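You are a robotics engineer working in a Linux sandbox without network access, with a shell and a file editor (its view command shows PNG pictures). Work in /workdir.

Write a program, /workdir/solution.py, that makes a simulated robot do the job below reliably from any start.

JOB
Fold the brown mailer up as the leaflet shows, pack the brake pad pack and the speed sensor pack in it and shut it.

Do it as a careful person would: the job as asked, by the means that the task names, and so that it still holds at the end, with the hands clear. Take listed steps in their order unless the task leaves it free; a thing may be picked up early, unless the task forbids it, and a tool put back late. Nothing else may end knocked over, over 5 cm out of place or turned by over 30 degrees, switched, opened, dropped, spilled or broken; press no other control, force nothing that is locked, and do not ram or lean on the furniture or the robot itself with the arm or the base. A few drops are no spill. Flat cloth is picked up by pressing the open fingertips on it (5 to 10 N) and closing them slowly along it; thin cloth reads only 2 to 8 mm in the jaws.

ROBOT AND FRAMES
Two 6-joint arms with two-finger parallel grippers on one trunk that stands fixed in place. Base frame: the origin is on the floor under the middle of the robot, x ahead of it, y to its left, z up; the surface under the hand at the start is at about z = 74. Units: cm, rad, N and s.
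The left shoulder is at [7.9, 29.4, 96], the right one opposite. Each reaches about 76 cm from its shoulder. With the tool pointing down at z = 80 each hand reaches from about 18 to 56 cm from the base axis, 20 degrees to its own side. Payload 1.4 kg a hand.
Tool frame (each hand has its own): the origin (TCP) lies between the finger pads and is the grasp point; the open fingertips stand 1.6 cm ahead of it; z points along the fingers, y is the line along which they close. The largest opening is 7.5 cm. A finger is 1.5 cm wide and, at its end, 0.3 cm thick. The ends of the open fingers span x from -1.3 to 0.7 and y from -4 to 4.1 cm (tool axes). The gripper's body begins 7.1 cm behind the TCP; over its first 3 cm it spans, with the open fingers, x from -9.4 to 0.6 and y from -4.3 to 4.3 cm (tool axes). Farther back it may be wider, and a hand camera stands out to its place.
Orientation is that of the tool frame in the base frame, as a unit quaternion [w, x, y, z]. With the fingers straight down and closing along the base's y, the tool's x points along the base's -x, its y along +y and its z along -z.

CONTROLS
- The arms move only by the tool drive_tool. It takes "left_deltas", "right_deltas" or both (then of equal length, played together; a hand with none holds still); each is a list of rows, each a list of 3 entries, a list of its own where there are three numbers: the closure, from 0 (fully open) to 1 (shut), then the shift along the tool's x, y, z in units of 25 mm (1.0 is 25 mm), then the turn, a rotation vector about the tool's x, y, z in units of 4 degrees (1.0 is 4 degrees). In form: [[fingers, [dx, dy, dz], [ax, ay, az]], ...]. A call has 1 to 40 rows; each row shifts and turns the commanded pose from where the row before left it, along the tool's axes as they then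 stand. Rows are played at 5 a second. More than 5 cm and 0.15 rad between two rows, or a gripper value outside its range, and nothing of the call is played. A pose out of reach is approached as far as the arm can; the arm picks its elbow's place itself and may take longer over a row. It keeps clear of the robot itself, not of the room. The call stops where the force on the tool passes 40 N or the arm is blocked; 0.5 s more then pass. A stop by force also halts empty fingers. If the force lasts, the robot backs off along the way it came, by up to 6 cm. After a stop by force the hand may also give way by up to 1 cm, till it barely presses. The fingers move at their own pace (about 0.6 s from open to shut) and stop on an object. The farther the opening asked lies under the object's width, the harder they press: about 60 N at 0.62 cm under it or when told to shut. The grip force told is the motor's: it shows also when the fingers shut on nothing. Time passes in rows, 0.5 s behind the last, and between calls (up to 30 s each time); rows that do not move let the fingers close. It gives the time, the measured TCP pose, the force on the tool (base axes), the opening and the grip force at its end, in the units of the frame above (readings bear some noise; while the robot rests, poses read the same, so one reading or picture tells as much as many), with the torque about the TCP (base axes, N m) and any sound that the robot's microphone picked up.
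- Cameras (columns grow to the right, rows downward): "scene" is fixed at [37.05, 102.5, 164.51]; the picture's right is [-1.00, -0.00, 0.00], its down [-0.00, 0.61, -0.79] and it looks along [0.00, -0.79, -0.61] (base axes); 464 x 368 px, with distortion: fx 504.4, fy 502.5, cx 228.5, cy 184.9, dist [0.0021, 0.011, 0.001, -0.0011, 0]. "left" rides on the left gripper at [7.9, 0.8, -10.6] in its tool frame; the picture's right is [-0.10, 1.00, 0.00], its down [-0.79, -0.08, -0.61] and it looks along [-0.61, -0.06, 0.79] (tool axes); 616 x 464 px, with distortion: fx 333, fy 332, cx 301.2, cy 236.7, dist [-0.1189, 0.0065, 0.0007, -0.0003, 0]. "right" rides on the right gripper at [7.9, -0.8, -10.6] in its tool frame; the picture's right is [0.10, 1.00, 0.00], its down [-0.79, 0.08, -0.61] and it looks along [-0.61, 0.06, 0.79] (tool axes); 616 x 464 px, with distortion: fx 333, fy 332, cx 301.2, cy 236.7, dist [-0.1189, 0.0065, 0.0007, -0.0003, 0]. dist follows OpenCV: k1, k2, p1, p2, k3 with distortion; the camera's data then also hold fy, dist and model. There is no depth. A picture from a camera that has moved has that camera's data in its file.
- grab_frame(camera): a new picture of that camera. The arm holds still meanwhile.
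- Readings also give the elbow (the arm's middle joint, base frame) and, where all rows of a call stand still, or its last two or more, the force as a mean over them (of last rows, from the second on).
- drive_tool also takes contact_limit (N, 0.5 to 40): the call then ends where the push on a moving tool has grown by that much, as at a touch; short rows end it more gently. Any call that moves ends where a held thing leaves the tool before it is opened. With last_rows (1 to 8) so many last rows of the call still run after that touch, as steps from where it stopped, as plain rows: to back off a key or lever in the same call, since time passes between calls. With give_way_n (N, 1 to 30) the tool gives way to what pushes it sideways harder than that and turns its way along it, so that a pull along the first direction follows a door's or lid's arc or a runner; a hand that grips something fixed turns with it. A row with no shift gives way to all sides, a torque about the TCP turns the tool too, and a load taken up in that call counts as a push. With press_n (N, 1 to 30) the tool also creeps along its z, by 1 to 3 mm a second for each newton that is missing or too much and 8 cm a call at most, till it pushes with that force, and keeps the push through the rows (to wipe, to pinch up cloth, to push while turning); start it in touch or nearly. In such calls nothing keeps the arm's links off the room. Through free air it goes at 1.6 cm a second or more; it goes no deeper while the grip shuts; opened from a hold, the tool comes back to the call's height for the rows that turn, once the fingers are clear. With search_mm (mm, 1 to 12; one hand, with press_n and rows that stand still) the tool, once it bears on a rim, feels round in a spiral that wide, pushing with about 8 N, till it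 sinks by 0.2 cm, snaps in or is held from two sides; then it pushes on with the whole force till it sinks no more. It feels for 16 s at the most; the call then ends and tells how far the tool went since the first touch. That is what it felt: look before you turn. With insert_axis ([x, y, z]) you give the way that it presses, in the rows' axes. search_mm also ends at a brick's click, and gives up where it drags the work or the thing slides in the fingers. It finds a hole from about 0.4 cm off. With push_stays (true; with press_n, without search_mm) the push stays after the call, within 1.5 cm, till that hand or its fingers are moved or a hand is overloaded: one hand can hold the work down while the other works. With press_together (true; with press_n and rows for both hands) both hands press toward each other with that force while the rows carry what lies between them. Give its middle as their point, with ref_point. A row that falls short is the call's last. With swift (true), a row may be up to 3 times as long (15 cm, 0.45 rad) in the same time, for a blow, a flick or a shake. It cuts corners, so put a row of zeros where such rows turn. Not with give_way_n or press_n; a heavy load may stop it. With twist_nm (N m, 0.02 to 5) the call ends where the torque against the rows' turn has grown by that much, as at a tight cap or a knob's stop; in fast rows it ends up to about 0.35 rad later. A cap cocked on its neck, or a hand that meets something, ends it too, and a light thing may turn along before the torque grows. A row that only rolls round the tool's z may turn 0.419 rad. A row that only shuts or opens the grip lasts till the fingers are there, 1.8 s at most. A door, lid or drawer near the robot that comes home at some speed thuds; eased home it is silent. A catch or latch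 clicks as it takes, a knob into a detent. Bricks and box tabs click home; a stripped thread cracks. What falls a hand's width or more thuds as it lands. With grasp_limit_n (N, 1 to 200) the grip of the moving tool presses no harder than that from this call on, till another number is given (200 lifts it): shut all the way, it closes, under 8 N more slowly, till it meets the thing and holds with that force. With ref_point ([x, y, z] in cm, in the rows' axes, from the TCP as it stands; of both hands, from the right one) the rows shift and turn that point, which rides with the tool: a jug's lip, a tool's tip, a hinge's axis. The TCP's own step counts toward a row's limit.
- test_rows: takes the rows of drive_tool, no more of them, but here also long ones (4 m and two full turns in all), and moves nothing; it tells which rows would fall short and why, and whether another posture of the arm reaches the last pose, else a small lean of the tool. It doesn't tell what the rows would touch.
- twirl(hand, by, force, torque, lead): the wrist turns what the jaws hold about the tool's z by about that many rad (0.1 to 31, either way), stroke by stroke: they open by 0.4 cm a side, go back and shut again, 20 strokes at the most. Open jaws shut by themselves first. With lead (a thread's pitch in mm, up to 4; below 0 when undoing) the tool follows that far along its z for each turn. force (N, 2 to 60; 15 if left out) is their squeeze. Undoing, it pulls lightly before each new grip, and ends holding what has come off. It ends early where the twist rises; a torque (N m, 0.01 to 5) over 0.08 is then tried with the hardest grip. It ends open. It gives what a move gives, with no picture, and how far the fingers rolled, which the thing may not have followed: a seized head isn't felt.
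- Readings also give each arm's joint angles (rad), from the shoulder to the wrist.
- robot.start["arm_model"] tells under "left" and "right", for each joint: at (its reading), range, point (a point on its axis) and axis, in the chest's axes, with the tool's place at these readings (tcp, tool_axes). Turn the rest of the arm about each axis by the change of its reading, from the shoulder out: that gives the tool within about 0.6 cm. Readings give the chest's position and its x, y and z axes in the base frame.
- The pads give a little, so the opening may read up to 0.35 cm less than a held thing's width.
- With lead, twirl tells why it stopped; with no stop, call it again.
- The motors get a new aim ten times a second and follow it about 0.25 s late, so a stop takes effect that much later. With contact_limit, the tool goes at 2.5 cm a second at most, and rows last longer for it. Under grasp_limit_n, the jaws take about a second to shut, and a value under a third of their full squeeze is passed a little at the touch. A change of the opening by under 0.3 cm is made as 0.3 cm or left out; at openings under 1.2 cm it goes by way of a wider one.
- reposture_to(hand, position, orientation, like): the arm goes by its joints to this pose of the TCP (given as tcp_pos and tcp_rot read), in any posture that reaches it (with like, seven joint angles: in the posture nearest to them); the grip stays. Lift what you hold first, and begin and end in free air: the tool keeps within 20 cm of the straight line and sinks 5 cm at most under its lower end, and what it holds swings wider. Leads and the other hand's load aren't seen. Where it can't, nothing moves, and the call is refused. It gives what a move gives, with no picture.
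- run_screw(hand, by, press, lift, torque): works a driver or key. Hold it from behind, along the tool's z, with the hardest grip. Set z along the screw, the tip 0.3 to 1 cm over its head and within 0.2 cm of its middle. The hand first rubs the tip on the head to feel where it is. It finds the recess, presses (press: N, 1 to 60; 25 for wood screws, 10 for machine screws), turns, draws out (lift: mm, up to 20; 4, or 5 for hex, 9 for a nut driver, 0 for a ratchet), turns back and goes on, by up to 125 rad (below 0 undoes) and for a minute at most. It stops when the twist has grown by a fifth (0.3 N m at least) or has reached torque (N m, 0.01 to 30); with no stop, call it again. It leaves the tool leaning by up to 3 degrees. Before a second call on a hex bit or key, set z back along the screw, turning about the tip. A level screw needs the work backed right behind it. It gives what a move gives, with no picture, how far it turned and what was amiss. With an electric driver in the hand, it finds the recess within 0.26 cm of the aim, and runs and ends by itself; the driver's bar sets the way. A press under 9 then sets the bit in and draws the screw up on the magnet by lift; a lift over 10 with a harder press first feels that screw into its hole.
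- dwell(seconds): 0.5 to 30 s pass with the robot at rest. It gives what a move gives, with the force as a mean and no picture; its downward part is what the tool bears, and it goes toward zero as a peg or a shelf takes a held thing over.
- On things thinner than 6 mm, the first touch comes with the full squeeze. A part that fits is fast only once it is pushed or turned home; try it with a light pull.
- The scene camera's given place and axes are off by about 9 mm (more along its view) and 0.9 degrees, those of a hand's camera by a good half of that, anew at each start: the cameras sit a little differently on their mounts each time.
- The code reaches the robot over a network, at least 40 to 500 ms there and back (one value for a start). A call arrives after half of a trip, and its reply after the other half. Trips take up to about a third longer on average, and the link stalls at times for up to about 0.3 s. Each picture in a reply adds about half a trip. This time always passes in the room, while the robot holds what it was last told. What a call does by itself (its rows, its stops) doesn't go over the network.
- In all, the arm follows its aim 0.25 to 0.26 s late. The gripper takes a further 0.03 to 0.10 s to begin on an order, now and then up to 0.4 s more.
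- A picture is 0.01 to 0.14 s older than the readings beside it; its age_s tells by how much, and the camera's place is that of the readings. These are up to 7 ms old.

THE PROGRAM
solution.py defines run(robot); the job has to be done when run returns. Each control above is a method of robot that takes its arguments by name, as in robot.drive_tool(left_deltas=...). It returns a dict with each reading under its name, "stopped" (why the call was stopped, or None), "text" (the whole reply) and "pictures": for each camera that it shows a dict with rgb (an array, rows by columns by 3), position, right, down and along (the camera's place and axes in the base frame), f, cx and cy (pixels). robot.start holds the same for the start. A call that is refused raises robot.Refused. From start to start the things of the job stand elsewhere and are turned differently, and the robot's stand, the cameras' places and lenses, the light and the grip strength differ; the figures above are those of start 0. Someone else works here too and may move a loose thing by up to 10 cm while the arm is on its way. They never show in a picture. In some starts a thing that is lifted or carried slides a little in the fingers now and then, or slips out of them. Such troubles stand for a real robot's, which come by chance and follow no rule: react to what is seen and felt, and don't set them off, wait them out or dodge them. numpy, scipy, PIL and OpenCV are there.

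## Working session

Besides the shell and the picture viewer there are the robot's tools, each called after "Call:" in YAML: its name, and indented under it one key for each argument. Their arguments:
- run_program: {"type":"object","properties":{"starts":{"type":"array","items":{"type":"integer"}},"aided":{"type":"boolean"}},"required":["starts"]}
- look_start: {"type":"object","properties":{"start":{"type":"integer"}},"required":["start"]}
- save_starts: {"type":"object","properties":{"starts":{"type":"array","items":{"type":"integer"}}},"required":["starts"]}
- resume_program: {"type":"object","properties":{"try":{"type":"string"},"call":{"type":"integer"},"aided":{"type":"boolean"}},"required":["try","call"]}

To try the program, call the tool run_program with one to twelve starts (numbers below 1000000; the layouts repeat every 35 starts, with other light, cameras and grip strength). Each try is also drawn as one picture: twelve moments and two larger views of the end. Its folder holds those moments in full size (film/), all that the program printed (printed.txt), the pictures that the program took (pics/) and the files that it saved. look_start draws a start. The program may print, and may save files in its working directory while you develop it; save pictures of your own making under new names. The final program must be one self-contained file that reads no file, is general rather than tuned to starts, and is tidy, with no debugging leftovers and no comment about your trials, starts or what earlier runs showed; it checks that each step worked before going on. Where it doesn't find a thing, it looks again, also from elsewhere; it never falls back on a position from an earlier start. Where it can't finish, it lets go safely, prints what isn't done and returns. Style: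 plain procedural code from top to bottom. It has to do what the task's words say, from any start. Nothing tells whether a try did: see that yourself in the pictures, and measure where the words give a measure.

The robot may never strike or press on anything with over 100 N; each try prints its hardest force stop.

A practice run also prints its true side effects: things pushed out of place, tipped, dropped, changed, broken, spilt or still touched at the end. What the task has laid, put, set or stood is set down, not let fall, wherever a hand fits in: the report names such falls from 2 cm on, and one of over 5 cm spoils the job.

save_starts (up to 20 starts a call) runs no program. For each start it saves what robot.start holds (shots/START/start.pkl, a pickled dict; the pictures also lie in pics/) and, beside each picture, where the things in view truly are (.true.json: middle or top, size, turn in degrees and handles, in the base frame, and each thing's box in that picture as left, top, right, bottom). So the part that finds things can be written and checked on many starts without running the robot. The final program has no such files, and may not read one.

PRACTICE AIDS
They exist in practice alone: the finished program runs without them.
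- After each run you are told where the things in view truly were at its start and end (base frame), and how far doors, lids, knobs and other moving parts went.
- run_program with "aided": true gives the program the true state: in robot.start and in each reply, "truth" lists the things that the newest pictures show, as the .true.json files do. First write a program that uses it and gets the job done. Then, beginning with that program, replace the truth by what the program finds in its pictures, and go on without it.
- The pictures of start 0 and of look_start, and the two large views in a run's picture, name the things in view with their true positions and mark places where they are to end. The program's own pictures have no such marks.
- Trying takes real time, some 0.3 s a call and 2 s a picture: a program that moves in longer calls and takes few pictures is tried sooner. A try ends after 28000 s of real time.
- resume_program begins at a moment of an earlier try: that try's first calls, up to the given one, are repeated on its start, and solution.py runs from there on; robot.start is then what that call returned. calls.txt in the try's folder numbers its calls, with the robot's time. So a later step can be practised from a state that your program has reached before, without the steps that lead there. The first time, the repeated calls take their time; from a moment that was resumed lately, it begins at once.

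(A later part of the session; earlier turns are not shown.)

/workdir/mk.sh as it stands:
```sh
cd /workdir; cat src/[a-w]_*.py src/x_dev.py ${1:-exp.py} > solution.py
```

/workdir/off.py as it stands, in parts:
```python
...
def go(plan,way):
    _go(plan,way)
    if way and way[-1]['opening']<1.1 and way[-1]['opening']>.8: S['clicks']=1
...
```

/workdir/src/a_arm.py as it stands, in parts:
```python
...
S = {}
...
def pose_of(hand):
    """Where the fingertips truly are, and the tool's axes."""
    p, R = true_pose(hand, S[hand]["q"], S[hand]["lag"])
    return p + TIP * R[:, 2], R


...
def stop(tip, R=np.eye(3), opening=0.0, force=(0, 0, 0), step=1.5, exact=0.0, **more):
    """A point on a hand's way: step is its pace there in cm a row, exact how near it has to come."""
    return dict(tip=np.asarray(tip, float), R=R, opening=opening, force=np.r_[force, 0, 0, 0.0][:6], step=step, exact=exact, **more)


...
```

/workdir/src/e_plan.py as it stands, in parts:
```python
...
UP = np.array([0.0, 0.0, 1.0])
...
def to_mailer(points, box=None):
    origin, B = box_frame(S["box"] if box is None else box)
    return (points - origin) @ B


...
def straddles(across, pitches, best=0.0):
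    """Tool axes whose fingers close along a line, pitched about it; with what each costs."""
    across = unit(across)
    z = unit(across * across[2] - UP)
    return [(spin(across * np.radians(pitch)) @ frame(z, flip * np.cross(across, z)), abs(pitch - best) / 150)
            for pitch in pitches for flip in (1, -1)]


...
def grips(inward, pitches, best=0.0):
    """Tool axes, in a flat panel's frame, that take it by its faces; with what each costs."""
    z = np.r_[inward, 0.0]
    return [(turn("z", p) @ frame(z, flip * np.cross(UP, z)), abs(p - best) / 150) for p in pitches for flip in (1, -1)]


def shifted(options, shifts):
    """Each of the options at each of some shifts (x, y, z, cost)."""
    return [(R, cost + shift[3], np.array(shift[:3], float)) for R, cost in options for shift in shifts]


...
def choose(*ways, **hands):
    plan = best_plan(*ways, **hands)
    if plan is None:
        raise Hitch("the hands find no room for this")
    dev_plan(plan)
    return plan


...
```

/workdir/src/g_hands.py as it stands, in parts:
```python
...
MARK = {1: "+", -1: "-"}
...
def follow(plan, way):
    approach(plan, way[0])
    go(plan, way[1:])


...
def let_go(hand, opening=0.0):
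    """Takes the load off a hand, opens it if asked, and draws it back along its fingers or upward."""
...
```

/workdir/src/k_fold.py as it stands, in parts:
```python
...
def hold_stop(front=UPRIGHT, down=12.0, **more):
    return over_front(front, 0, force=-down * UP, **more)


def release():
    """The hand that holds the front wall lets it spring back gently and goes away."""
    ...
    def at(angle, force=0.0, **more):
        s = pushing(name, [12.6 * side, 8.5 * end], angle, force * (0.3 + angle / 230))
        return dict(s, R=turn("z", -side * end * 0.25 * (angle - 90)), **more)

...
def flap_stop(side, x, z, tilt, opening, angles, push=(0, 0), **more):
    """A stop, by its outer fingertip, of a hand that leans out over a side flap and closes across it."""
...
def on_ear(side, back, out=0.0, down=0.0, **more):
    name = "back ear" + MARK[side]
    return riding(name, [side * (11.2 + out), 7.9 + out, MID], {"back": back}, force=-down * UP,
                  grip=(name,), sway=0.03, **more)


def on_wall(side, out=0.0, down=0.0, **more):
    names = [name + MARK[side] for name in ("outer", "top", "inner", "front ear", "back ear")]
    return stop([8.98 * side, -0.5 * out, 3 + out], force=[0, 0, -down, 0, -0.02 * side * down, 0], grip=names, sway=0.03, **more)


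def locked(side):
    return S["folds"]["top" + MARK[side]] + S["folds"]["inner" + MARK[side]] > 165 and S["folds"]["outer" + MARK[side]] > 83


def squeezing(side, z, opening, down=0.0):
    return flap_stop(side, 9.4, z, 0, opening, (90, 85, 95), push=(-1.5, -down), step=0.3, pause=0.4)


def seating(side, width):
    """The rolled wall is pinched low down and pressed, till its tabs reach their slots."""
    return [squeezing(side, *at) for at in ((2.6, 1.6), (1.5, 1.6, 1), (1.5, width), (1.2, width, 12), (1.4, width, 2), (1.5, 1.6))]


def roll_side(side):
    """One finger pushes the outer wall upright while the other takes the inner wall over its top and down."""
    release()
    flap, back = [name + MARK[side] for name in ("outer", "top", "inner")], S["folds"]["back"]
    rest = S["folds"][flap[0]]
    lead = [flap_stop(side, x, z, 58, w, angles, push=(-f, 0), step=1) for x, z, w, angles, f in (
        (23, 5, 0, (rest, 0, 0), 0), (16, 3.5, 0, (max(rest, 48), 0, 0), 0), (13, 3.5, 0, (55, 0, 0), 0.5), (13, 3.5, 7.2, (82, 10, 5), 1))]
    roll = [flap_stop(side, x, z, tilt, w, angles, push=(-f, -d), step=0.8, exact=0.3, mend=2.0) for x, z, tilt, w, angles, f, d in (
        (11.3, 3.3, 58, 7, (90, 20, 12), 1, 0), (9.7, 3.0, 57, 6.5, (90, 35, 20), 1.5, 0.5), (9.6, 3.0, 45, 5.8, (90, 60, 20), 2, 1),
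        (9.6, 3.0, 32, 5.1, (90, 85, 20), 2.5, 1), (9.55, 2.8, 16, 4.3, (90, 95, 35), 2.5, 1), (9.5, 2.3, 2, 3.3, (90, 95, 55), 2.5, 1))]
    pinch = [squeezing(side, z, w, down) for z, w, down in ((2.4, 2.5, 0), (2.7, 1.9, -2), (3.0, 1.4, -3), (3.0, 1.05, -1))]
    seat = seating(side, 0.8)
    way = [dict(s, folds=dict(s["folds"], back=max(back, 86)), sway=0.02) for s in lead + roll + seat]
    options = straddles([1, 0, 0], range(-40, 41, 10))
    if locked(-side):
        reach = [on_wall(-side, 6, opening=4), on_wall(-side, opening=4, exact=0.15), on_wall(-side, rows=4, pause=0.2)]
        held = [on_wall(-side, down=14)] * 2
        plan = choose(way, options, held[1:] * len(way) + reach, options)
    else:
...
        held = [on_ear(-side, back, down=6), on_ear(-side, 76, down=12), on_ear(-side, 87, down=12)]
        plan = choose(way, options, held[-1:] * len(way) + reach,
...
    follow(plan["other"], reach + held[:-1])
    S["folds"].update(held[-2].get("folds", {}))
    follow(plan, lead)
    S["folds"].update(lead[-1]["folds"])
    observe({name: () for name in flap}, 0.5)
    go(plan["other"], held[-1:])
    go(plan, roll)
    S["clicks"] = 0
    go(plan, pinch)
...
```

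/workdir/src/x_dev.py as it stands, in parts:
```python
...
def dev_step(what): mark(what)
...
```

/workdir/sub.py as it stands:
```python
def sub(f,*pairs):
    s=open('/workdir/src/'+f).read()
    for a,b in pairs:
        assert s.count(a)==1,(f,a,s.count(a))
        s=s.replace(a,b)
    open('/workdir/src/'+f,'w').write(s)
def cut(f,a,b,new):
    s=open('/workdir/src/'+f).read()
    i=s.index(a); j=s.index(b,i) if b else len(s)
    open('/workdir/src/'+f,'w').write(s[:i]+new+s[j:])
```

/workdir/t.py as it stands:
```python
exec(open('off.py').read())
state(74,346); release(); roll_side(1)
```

```bash
cd /workdir; python3 - <<'EOF'
exec(open('sub.py').read())
cut('k_fold.py','def squeezing(',None,'''def squeezing(side, z, opening, down=0.0):
    return flap_stop(side, 9.4, z, 0, opening, (90, 85, 95), push=(-1.5, -down), step=0.3, pause=0.4)


def leading(side, angle, opening, push=0.0):
    """The inner fingertip stays on one spot of a side flap while it swings up."""
    a, tilt = np.radians(angle), np.radians(58)
    x, z = 9.45 + 9.8 * np.cos(a) + opening * np.cos(tilt), 9.8 * np.sin(a) - opening * np.sin(tilt)
    folds = [max(angle + 8, S["folds"]["outer" + MARK[side]])] + [S["folds"][name + MARK[side]] for name in ("top", "inner")]
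    return flap_stop(side, x, z, 58, opening, folds, push=(-push, 0), step=0.8)


def seat_tabs(plan, side):
    """The rolled wall is pinched low down till its tabs reach their slots, and then pressed home from above."""
    hand = plan["hand"]
    go(plan, [squeezing(side, *at) for at in ((2.6, 1.7), (1.5, 1.7, 1), (1.5, 0.5))])
    ridge, R = to_mailer(pose_of(hand)[0]) * [1, 0, 0] + [-0.2 * side, 0, 5.9], np.eye(3)
    way = [squeezing(side, 1.5, 1.7), stop(ridge + 1.2 * UP, R, 1.7, step=0.8), stop(ridge + UP, R, 0.0, exact=0.15), stop(ridge, R, step=0.3),
           stop(ridge, R, force=-14 * UP, pause=0.4), stop(ridge + UP, R, step=0.5), stop(ridge + UP, R, 2.2)]
    for s in way:
        if not S["clicks"]:
            go(plan, [s])


def roll_side(side):
    """One finger pushes the outer wall upright while the other takes the inner wall over its top and down."""
    release()
    flap, back = [name + MARK[side] for name in ("outer", "top", "inner")], S["folds"]["back"]
    first = leading(side, S["folds"][flap[0]] - 17, 2.0)
    lead = [dict(first, tip=first["tip"] + [6 * side, 0, 2]), first]
    lead += [leading(side, *at) for at in ((45, 4, 0.5), (60, 5.5, 1), (75, 6.6, 1.5), (88, 7.2, 2)) if at[0] > S["folds"][flap[0]] - 10]
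    roll = [flap_stop(side, x, z, tilt, w, angles, push=(-f, -d), step=0.8, exact=0.3, mend=2.0) for x, z, tilt, w, angles, f, d in (
        (11.3, 3.3, 58, 7, (90, 20, 12), 1, 0), (9.7, 3.0, 57, 6.5, (90, 35, 20), 1.5, 0.5), (9.6, 3.0, 45, 5.8, (90, 60, 20), 2, 1),
        (9.6, 3.0, 32, 5.1, (90, 85, 20), 2.5, 1), (9.55, 2.8, 16, 4.3, (90, 95, 35), 2.5, 1), (9.5, 2.3, 2, 3.3, (90, 95, 55), 2.5, 1))]
    pinch = [squeezing(side, z, w, down) for z, w, down in ((2.4, 2.5, 0), (2.7, 1.9, -2), (3.0, 1.4, -3), (3.0, 1.05, -1))]
    way = [dict(s, folds=dict(s["folds"], back=max(back, 88)), sway=0.06) for s in lead + roll + [squeezing(side, 1.5, 1.7, 12)]]
    options = shifted(straddles([1, 0, 0], range(-45, 46, 5)), [(0, -y, 0, y / 20) for y in (0, 1)])
    if locked(-side):
        reach = [on_wall(-side, 6, opening=4), on_wall(-side, opening=4, exact=0.15), on_wall(-side, rows=4, pause=0.2)]
        held = [on_wall(-side, down=14)] * 2
        plan = choose(way, options, held[1:] * len(way) + reach, options)
    else:
        reach = [on_ear(-side, back, 5.5, opening=3), on_ear(-side, back, opening=3, exact=0.15), on_ear(-side, back, rows=4, pause=0.2)]
        held = [on_ear(-side, back, down=6), on_ear(-side, 79, down=12), on_ear(-side, 87, down=12)]
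        plan = choose(way, options, held[-1:] * len(way) + reach,
                      shifted(grips([0, -1], [side * p for p in range(25, 61, 5)], side * 30), [(0, 0, 0, 0)]))
    follow(plan["other"], reach + held[:-1])
    S["folds"].update(held[-2].get("folds", {}))
    follow(plan, lead)
    go(plan["other"], held[-1:])
    go(plan, roll)
    S["clicks"] = 0
    go(plan, pinch)
    dev_step("pinched")
    for _ in range(3):
        if not S["clicks"]:
            seat_tabs(plan, side)
    let_go(plan["hand"], 3.5)
    let_go(plan["other"]["hand"], 3.5)
    S["folds"].update(zip(flap, (90, 83, 97) if S["clicks"] else (55, 50, 40)), back=87)
''')
sub('k_fold.py',('force=-down * UP,\n                  grip=(name,)','force=[0, 0, -down, 0, -0.02 * side * down, 0],\n                  grip=(name,)'))
EOF
sh mk.sh; python3 t.py
```

```text
t8 plan right 0.83 [ 0. -1.  0.] tilt25 az90 | [0. 0. 0.] tilt90 az-35
```

```bash
cd /workdir; ls; wc -l src/*.py exp.py; cat exp.py; cat mk.sh; cat lg.sh
```

```text
cal0.pkl
cal10.pkl
cal_off.py
err0.pkl
err0.py
err1.py
exp.py
exp_a.py
exp_lift.py
fit0.py
kin.py
kp.py
last.sh
lg.sh
lib0.py
mk.sh
mos.py
off.py
old
ov.py
ov2.py
pics
pr.sh
runs
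shots
solution.py
src
start0
sub.py
t.py
t2.py
tips0.py
tips1.py
top.py
tr.py
v
   286 src/a_arm.py
   140 src/d_model.py
   201 src/e_plan.py
   324 src/f_cam.py
   131 src/g_hands.py
   116 src/h_find.py
   139 src/i_packs.py
   114 src/j_place.py
   296 src/k_fold.py
   112 src/l_lid.py
    82 src/m_job.py
   115 src/x_dev.py
     5 exp.py
  2061 total
def run(robot):
    resume(robot,74,346)
    release(); S.update(verbose=3,cam=('scene',))
    try: roll_side(1)
    except Hitch as e: say(e)
cd /workdir; cat src/[a-w]_*.py src/x_dev.py ${1:-exp.py} > solution.py
# usage: lg.sh RUNDIRPREFIX FROM TO [WIDTH]
for d in runs/$1*; do echo -n "== $d"; sed 's/np.float64//g; s/array//g; s/  */ /g; s/\[ /[/g; s/ \]/]/g' $d/log.txt | awk -v a=${2:-0} -v b=${3:-99999} '{t=substr($1,2)+0} t>=a && t<=b' | awk '/ TRUE /{sub(/^t[0-9]+ TRUE/,"");printf " =>%s",$0;next}/ MARK /{printf " M%s",$NF;next}{printf "\n%s",$0}END{print ""}' | cut -c1-${4:-170}; done
```

```bash
cd /workdir; cat src/a_arm.py src/d_model.py
```

```text
import cv2
import numpy as np
from scipy.optimize import least_squares
from scipy.spatial.transform import Rotation

TABLE = 74.0
HANDS = ("left", "right")
SIDE = {"left": 1, "right": -1}
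OTHER = {"left": "right", "right": "left"}
DOWN = np.diag([-1.0, 1.0, -1.0])
TIP = 1.6
JAW = 7.5
BACKLASH = np.array([3.2, 1.5, 0.5, 3.3, 3.3, 4.5]) * 1e-3
DRAG_UP = np.array([6.0, 23.0, 13.0, 22.0, 19.0, 19.0]) * 1e-3
DRAG_DOWN = np.array([6.0, 29.0, 20.0, 24.0, 20.0, 19.0]) * 1e-3
STIFFNESS = np.array([80.0, 80.0, 80.0, 10.0, 10.0, 10.0])
# An arm's errors: joint offsets, camera shift and turn, sag of four joints, shoulder shift and turn.
ERROR_MEAN = np.r_[np.zeros(12), 0.008, 0.009, 0.011, -0.005, 0, 0, 0, 0, -0.008, 0]
ERROR_SPREAD = np.r_[0.012, 0.02, 0.02, 0.035, 0.035, 0.04, [0.5] * 3, [0.008] * 3, [0.006] * 4, 0.6, 0.4, 0.25, [0.006] * 3]

S = {}


class Hitch(Exception):
    """A step could not be done this time."""


# ---------------------------------------------------------------- geometry

def turn(axis, degrees):
    return Rotation.from_euler(axis, degrees, degrees=True).as_matrix()


def spin(vector):
    return cv2.Rodrigues(np.asarray(vector, float))[0]


def unspin(R):
    return Rotation.from_matrix(R).as_rotvec()


def unit(v):
    v = np.asarray(v, float)
    return v / np.linalg.norm(v)


def frame(z, x):
    z = unit(z)
    x = unit(np.asarray(x, float) - z * np.dot(x, z))
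    return np.c_[x, np.cross(z, x), z]


def wrap(degrees):
    return (degrees + 180.0) % 360.0 - 180.0


# ---------------------------------------------------------------- the arms

def about(axis, angle):
    """The turn about one of the three axes, for any number of angles."""
    R = np.zeros(np.shape(angle) + (3, 3))
    a, b = (axis + 1) % 3, (axis + 2) % 3
    R[..., axis, axis] = 1
    R[..., a, a] = R[..., b, b] = np.cos(angle)
    R[..., b, a] = np.sin(angle)
    R[..., a, b] = -R[..., b, a]
    return R


def links(hand, q):
    """The shoulder, the elbow, the forearm's end and the wrist, for any number of postures."""
    slopes = np.stack([0 * q[..., 0] + np.pi / 2, q[..., 1], q[..., 1] + q[..., 2] - 0.2402, q[..., 1:4].sum(-1)])
    lengths = np.array([2, 26.4, 25.22, 7.4]).reshape((4,) + (1,) * (q.ndim - 1))
    out, up = np.cumsum(lengths * np.sin(slopes), 0), np.cumsum(lengths * np.cos(slopes), 0)
    return np.stack([6 + out * np.cos(q[..., 0]), 30 * SIDE[hand] + out * np.sin(q[..., 0]), 96 + up], -1)


def forward(hand, q):
    """The TCP's pose at the given joint angles, as the robot reckons it."""
    R = about(2, q[..., 0]) @ about(1, q[..., 1:4].sum(-1) - np.pi) @ about(0, q[..., 4]) @ about(2, q[..., 5]) @ DOWN
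    return links(hand, q)[3] + 16.63 * R[..., 2] + 4.4 * R[..., 0], R


def inverse(hand, p, R):
    """The joint angles for poses, and the room that is left to the nearest limit (below 0: out of reach)."""
    w = p - 16.63 * R[..., 2] - 4.4 * R[..., 0] - [6, 30 * SIDE[hand], 96]
    yaw = np.arctan2(w[..., 1], w[..., 0])
    M = about(2, -yaw) @ R @ DOWN
    pitch, roll = np.arctan2(M[..., 0, 2], M[..., 2, 2]), np.arctan2(M[..., 1, 0], M[..., 1, 1])
    lean = -np.arcsin(np.clip(M[..., 1, 2], -1, 1))
    out, up = np.hypot(w[..., 0], w[..., 1]) - 2 + 7.4 * np.sin(pitch), w[..., 2] + 7.4 * np.cos(pitch)
    span = np.hypot(out, up)
    bend = np.arccos(np.clip((span ** 2 - 26.4 ** 2 - 25.22 ** 2) / (2 * 26.4 * 25.22), -1, 1))
    shoulder = np.arctan2(out, up) - np.arctan2(25.22 * np.sin(bend), 26.4 + 25.22 * np.cos(bend))
    elbow = bend + 0.2402
    q = np.stack([yaw, shoulder, elbow, pitch - shoulder - elbow + np.pi, lean, roll], -1)
    return q, np.min([(51.62 - span) / 10, 1.536 - abs(q[..., 3]), 1.536 - abs(lean), 2.06 - abs(roll), 3.05 - elbow], 0)


def deflection(q, errors):
    """How far the links stand from what the motors read: offsets, and sag under their own weight."""
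    pitch = q[1] + q[2] + q[3] - np.pi
    wrist = -np.sin(pitch) * (7.4 + 5.6 * np.cos(q[4]))
    elbow = wrist + 50.4 * np.sin(q[1] + q[2] - 0.2402)
    shoulder = elbow + 92.4 * np.sin(q[1])
    load = np.array([shoulder / 100, elbow / 50, wrist / 10, np.sin(q[4]) * np.cos(pitch)])
    return errors[:6] + np.r_[0, errors[12:16] * load, 0]


def true_pose(hand, q, lag=0.0, errors=None):
    errors = S[hand]["errors"] if errors is None else errors
    p, R = forward(hand, q + deflection(q, errors) - BACKLASH * lag)
    foot, lean = np.array([6, 30 * SIDE[hand], 92.0]), spin(errors[19:22])
    return foot + lean @ (p - foot) + errors[16:19], lean @ R


def joints_for(hand, p, R):
    """The motor angles that truly bring the TCP to a pose, and the room left to the limits."""
    errors = S[hand]["errors"]
    foot, lean = np.array([6, 30 * SIDE[hand], 92.0]), spin(errors[19:22])
    q, room = inverse(hand, foot + lean.T @ (p - errors[16:19] - foot), lean.T @ R)
    q = q - deflection(q - deflection(q, errors), errors)
    return q, min(room, 1.536 - abs(q[3]), 1.536 - abs(q[4]), 2.06 - abs(q[5]))


def jacobian(hand, q):
    p, R = forward(hand, q)
    moved = [forward(hand, q + 1e-5 * e) for e in np.eye(6)]
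    return np.array([np.r_[a - p, unspin(B @ R.T)] for a, B in moved]).T / 1e-5


def effort(hand, q, force):
    """How far the motors have to aim beyond q for the fingertips to push with a force."""
    if not np.any(force):
        return np.zeros(6)
    moment = np.cross(TIP * forward(hand, q)[1][:, 2], force[:3]) + 100 * force[3:]
    return jacobian(hand, q).T @ np.r_[force[:3], moment] / 100 / STIFFNESS


def take_readings(reply):
    S["reply"] = reply
    S["clicks"] += str(reply.get("heard")).count("click")
    for hand in HANDS:
        arm, j, side = S[hand], reply[hand + "_joint angles"], SIDE[hand]
        arm["q"] = np.array([-side * j[0], j[1], j[3], j[4], side * (j[5] - np.pi / 2), side * j[6]])
        arm["opening"], arm["squeeze"] = reply[hand + "_opening"], reply[hand + "_finger_force"]
        arm.setdefault("aim", arm["q"].copy())
        arm.setdefault("asked", arm["opening"])
        pull = arm["aim"] - arm["q"] - effort(hand, arm["q"], arm["force"])
        arm["lag"] = np.clip(pull / np.where(pull > 0, DRAG_UP, DRAG_DOWN), -1, 1)


def set_up(robot):
    S.clear()
    S.update(robot=robot, box=np.array([200.0, 0, 0]), home=np.array([43.0, 0, -90]), folds=dict(FLAT), packs={}, packed={}, clicks=0,
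             inside=np.full(GRID.shape[:2], 99.0), apart=np.full(GRID.shape[:2], 99.0),
             spread=np.diag(np.r_[np.zeros(FOLDS.stop), ERROR_SPREAD, ERROR_SPREAD] ** 2))
    for hand in HANDS:
        S[hand] = {"errors": ERROR_MEAN.copy(), "force": np.zeros(6), "load": 0.0, "whites": []}
    take_readings(robot.start)


def pose_of(hand):
    """Where the fingertips truly are, and the tool's axes."""
    p, R = true_pose(hand, S[hand]["q"], S[hand]["lag"])
    return p + TIP * R[:, 2], R


def play(aims):
    """Plays, for each hand named, a list of (motor aim, opening). Says whether all of it was played."""
    count = max(len(steps) for steps in aims.values())
    steps = {hand: [(S[hand]["aim"], None)] + list(s) + [s[-1]] * (count - len(s)) for hand, s in aims.items()}
    rows, ends = {hand: [] for hand in aims}, {hand: [] for hand in aims}
    for k in range(count):
        parts = 1
        for hand, s in steps.items():
            (p0, R0), (p1, R1) = forward(hand, s[k][0]), forward(hand, s[k + 1][0])
            parts = max(parts, int(max(np.linalg.norm(p1 - p0) / 4.6, np.linalg.norm(unspin(R0.T @ R1)) / 0.14)) + 1)
        for hand, s in steps.items():
            between, closure = np.linspace(s[k][0], s[k + 1][0], parts + 1), float(np.clip(1 - s[k + 1][1] / JAW, 0, 1))
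            for q0, q1 in zip(between[:-1], between[1:]):
                (p0, R0), (p1, R1) = forward(hand, q0), forward(hand, q1)
                rows[hand].append([closure, (R0.T @ (p1 - p0) / 2.5).tolist(), (np.degrees(unspin(R0.T @ R1)) / 4).tolist()])
                ends[hand].append((q1, s[k + 1][1]))
    total = len(next(iter(rows.values())))
    for first in range(0, total, 40):
        last = min(first + 40, total) - 1
        reply = S["robot"].drive_tool(**{hand + "_deltas": rows[hand][first:last + 1] for hand in rows})
        for hand in rows:
            S[hand]["aim"], S[hand]["asked"] = ends[hand][last]
        take_readings(reply)
        dev_reply(reply)
        if reply["stopped"] or "out of reach" in reply["text"]:
            idle = {hand: [(q, S[hand]["asked"]) for q in np.linspace(S[hand]["q"], S[hand]["aim"], 6)[1:]]
                    for hand in HANDS if hand not in rows and S[hand]["force"].any()}
            S["harmless"] = any(why in (reply["stopped"] or "") for why in ("left the tool", "blocked"))
            for hand in HANDS if reply["stopped"] else rows:
                S[hand].update(aim=S[hand]["q"].copy(), force=S[hand]["force"] * (S["harmless"] and hand in idle))
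            if S["harmless"] and idle:
                play(idle)
            return False
    return True


def within_limits(q):
    return np.clip(q, [-2.5, -1.5, 0.27, -1.53, -1.53, -2.05], [2.5, 2.05, 3.04, 1.53, 1.53, 2.05])


def against_friction(hand, route):
    """For a route of (posture, opening, force), motor aims that lead each joint by its friction and its load."""
    arm = S[hand]
    lag, before, aims = arm["lag"], arm["q"], []
    for q, opening, force in route:
        lag = np.clip(lag + (q - before) / 0.003, -1, 1)
        before, arm["force"] = q, force
        lead = lag * (np.where(lag > 0, DRAG_UP, DRAG_DOWN) + BACKLASH) + effort(hand, q, force)
        aims.append((within_limits(q + lead), opening))
    return aims


def stop(tip, R=np.eye(3), opening=0.0, force=(0, 0, 0), step=1.5, exact=0.0, **more):
    """A point on a hand's way: step is its pace there in cm a row, exact how near it has to come."""
    return dict(tip=np.asarray(tip, float), R=R, opening=opening, force=np.r_[force, 0, 0, 0.0][:6], step=step, exact=exact, **more)


def route_through(hand, way):
    route, last = [], stop(*pose_of(hand), opening=S[hand]["asked"], force=S[hand]["force"])
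    for goal in way:
        swing = unspin(last["R"].T @ goal["R"])
        rows = max(np.linalg.norm(goal["tip"] - last["tip"]) / goal["step"], np.linalg.norm(swing) / min(0.13, 0.1 * goal["step"]),
                   np.linalg.norm(goal["force"] - last["force"]) / 3, abs(goal["opening"] - last["opening"]) / goal["step"] / 1.5)
        rows = goal.get("rows", int(rows) + 1)
        for t in np.arange(1, rows + 1) / rows:
            tip, opening, force = [last[key] + (goal[key] - last[key]) * t for key in ("tip", "opening", "force")]
            R = last["R"] @ spin(swing * t)
            q, room = joints_for(hand, tip - TIP * R[:, 2], R)
            if room < -0.1:
                raise Hitch("a pose is out of the %s arm's reach" % hand)
            route.append((q, opening, force))
        last = goal
    return route


def move(hand, way):
    """Takes the fingertips along a way of stops. Says whether nothing stopped them."""
    first = 0
    for k, goal in enumerate(way):
        if goal["exact"] or goal.get("pause") or S.get('verbose',0)>1 or k == len(way) - 1:
            for _ in range(3):
                aims = against_friction(hand, route_through(hand, way[first:k + 1]))
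                if play({hand: aims + aims[-1:] * int(goal.get("pause", 0) / 0.2)}):
                    break
                first += int(np.argmin([np.linalg.norm(pose_of(hand)[0] - s["tip"]) for s in way[first:k + 1]]))
                if not S["harmless"] or np.linalg.norm(pose_of(hand)[0] - way[first]["tip"]) > 3:
                    return False
            if goal["exact"]:
                settle(hand, goal)
            dev_stop(hand, goal)
            if np.linalg.norm(pose_of(hand)[0] - goal["tip"]) > goal.get("near", 99):
                return False
            first = k + 1
    return True


def settle(hand, goal, tries=4):
    """Corrects each joint by what it still misses."""
    arm = S[hand]
    wanted = joints_for(hand, goal["tip"] - TIP * goal["R"][:, 2], goal["R"])[0]
    for _ in range(tries):
        if not goal["exact"] < np.linalg.norm(pose_of(hand)[0] - goal["tip"]) < goal.get("mend", 1.2):
            break
        miss = wanted - (arm["q"] - BACKLASH * arm["lag"])
        drag = np.where(miss > 0, DRAG_UP, -DRAG_DOWN)
        rest = arm["q"] + effort(hand, arm["q"], arm["force"])
        aim = np.where((arm["aim"] - rest) / drag > 0.4, arm["aim"] + miss, rest + miss + 0.8 * drag)
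        aim = np.where(np.abs(miss) > [0.0012, 0.0015, 0.0015, 0.003, 0.004, 0.01], aim, arm["aim"])
        if not play({hand: [(within_limits(aim), arm["asked"])]}):
            break


def jaws(hand, opening, rows=2):
    play({hand: [(S[hand]["aim"], opening)] * rows})


def wait(seconds):
    take_readings(S["robot"].dwell(seconds=seconds))


# ---------------------------------------------------------------- the mailer

def panel_table():
    """Each panel's parent, a point on its crease, the way it points from there, and its corners, all lying flat."""
    def both(half):
        return half + [(-x, y) for x, y in half[::-1]]

    table = {"base": (None, (0, 5.65), (0, -1), both([(9.32, -5.65), (9.32, 5.65)])),
             "front": ("base", (0, -5.65), (0, -1), both([(9, -11.37), (9, -5.65)])),
             "back": ("base", (0, 5.65), (0, 1), both([(9, 5.65), (9, 11.45)])),
             "lid": ("back", (0, 11.45), (0, 1), both([(8.2, 11.45), (8.2, 22.43)])),
             "tuck": ("lid", (0, 22.43), (0, 1), both([(7.75, 22.43), (7.75, 25.2), (7.4, 26.4), (6.6, 27.25), (5.6, 27.5)]))}
    ear = [(9, 5.98), (14.1, 5.98), (14.1, 9.65), (11.6, 11.05), (9, 11.2)]
    for side, mark in ((1, "+"), (-1, "-")):
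        for name, parent, corners in (
                ("front ear", "front", [(x, -y) for x, y in ear]),
                ("back ear", "back", ear),
                ("wing", "lid", [(8.2, 11.7), (9.2, 11.9), (10.2, 12.55), (11.3, 13.7), (13, 16.2), (13, 20.05), (8.2, 21.7)]),
                ("outer", "base", [(9.32, -5.8), (15.12, -5.8), (15.12, 5.8), (9.32, 5.8)]),
                ("top", "outer" + mark, [(15.12, -5.42), (15.8, -5.42), (15.8, 5.42), (15.12, 5.42)]),
                ("inner", "top" + mark, [(15.8, -5.42), (21.3, -5.1), (21.3, 5.1), (15.8, 5.42)])):
            table[name + mark] = (parent, (side * corners[0][0], 0), (side, 0), [(side * x, y) for x, y in corners])
    panels = {}
    for name, (parent, crease, outward, corners) in table.items():
        corners = np.array(corners, float)
        sides = np.roll(corners, -1, 0) - corners
        normals = sides[:, ::-1] * [1, -1] / np.linalg.norm(sides, axis=1)[:, None]
        normals *= np.sign(((corners - corners.mean(0)) * normals).sum(1))[:, None]
        panels[name] = {"parent": parent, "crease": np.r_[crease, MID], "axis": np.cross(np.r_[outward, 0.0], [0, 0, 1.0]),
                        "corners": corners, "normals": normals, "limits": (corners * normals).sum(1)}
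    return panels


MID = 0.15
PANELS = panel_table()
FLAT = {name: 0.0 for name in PANELS}


def box_frame(box):
    """The mailer's origin and axes from its x, y, heading and, where it is lifted, its height."""
    return np.array([box[0], box[1], TABLE + sum(box[3:])]), turn("z", box[2])


def folded(folds):
    """For each panel, the turn and shift that take it from lying flat to where it is, in the mailer's frame."""
    places = {None: (np.eye(3), np.zeros(3))}
    for name, panel in PANELS.items():
        R, t = places[panel["parent"]]
        own = spin(panel["axis"] * np.radians(folds[name]))
        places[name] = (R @ own, t + R @ (panel["crease"] - own @ panel["crease"]))
    return places


def on_panel(name, point, folds):
    R, t = folded(folds)[name]
    return R @ np.asarray(point, float) + t


def gaps_to_card(points, folds):
    """For each panel, its name and how far points, in the mailer's frame, are from it."""
    for name, (R, t) in list(folded(folds).items())[1:]:
        local = (points - t) @ R
        beside = np.maximum((local[..., :2] @ PANELS[name]["normals"].T - PANELS[name]["limits"]).max(-1), 0)
        yield name, np.hypot(beside, local[..., 2] - MID) - MID


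# ---------------------------------------------------------------- the table, as a map with one cell a centimetre

GRID = np.stack(np.meshgrid(np.arange(-20, 105.0), np.arange(-90, 91.0), TABLE, indexing="ij"), -1)[:, :, 0]


def cell(points):
    cells = np.clip(np.round(np.asarray(points)[..., :2] - GRID[0, 0, :2]), 0, np.array(GRID.shape[:2]) - 1).astype(int)
    return cells[..., 0], cells[..., 1]


def gap_to_things(points):
    """How far points are from the things that are no part of the job; these are low or lean away."""
    return S["apart"][cell(points)] + 0.45 * (points[..., 2] - TABLE)


def distance_out(mask):
    """How far each cell is outside a region; below 0 within it."""
    mask = mask.astype(np.uint8)
    return np.clip(cv2.distanceTransform(1 - mask, cv2.DIST_L2, 5) - cv2.distanceTransform(mask, cv2.DIST_L2, 5), -99, 99)


def largest(mask):
    _, labels, stats, _ = cv2.connectedComponentsWithStats(mask.astype(np.uint8))
    return labels == 1 + stats[1:, 4].argmax() if mask.any() else mask > 0


def hull_of(mask):
    hull = np.zeros(mask.shape, np.uint8)
    if mask.any():
        cv2.fillConvexPoly(hull, cv2.convexHull(np.argwhere(mask)[:, ::-1].astype(np.int32)), 1)
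    return hull > 0


def opened(mask, size):
    return cv2.morphologyEx(mask.astype(np.uint8), cv2.MORPH_OPEN, np.ones((size, size))) > 0


def grown(mask, size):
    return cv2.dilate(mask.astype(np.uint8), np.ones((size, size))) > 0


# ---------------------------------------------------------------- the arms' bulk, as balls (x, y, z, radius)

def finger_balls():
    balls = []
    for depth, thick, back in ((0.2, 0.35, 0.7), (0.9, 0.5, 1.4), (1.7, 0.65, 2.2), (2.6, 0.9, 3.0), (3.6, 1.25, 4.0),
                               (4.8, 1.7, 5.2), (6.0, 2.3, 7.2), (7.2, 2.9, 9.4)):
        for x in np.linspace(0.65 - thick / 2, thick / 2 - back, min(int((back + 0.65) / 0.9) + 1, 4)):
            balls.append([x, thick / 2, TIP - depth, thick / 2])
    return np.array(balls)


FINGER = finger_balls()
BODY = np.array([[x, y, -8.1, 1.7] for x in (-8, -5.6, -3.2, -0.8) for y in (-3.2, 0, 3.2)]
                + [[-4.4, 0, -11, 3.1], [-4.4, 0, -14, 3.1], [8.8, 0, -11.8, 2.3], [5.5, 0, -13, 1.2], [2, 0, -13, 1.2]])
# The balls that make up each finger, the hand, its camera, the wrist, the forearm and the upper arm.
LIMBS = [np.arange(len(FINGER)), len(FINGER) + np.arange(len(FINGER))] + [
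    2 * len(FINGER) + np.array(limb) for limb in (range(14), (14, 15, 16), (17, 18, 22), range(22, 28), (19, 20, 21))]


def arm_balls(hand, q, opening):
    """The balls of an arm, in the base frame, for any number of postures; the fingers' come first."""
    p, R = forward(hand, q)
    fingers = FINGER + [0, opening / 2, 0, 0]
    own = np.r_[fingers, fingers * [1, -1, 1, 1], BODY]
    centres = p[..., None, :] + own[:, :3] @ np.swapaxes(R, -1, -2)
    shoulder, elbow, knuckle, wrist = links(hand, q)
    hinge = about(2, q[..., 0])[..., 1]
    crook = elbow + 0.24 * np.cross(knuckle - elbow, hinge)
    chain = [wrist, wrist + 0.7 * np.cross(wrist - knuckle, hinge), elbow, (elbow + shoulder) / 2, 0.75 * elbow + 0.25 * shoulder]
    chain += [knuckle + (crook - knuckle) * t for t in (0, 0.2, 0.4, 0.6, 0.8, 1)]
    return np.concatenate([centres, np.stack(chain, -2)], -2), np.r_[own[:, 3], [3.7] * len(chain)]
```

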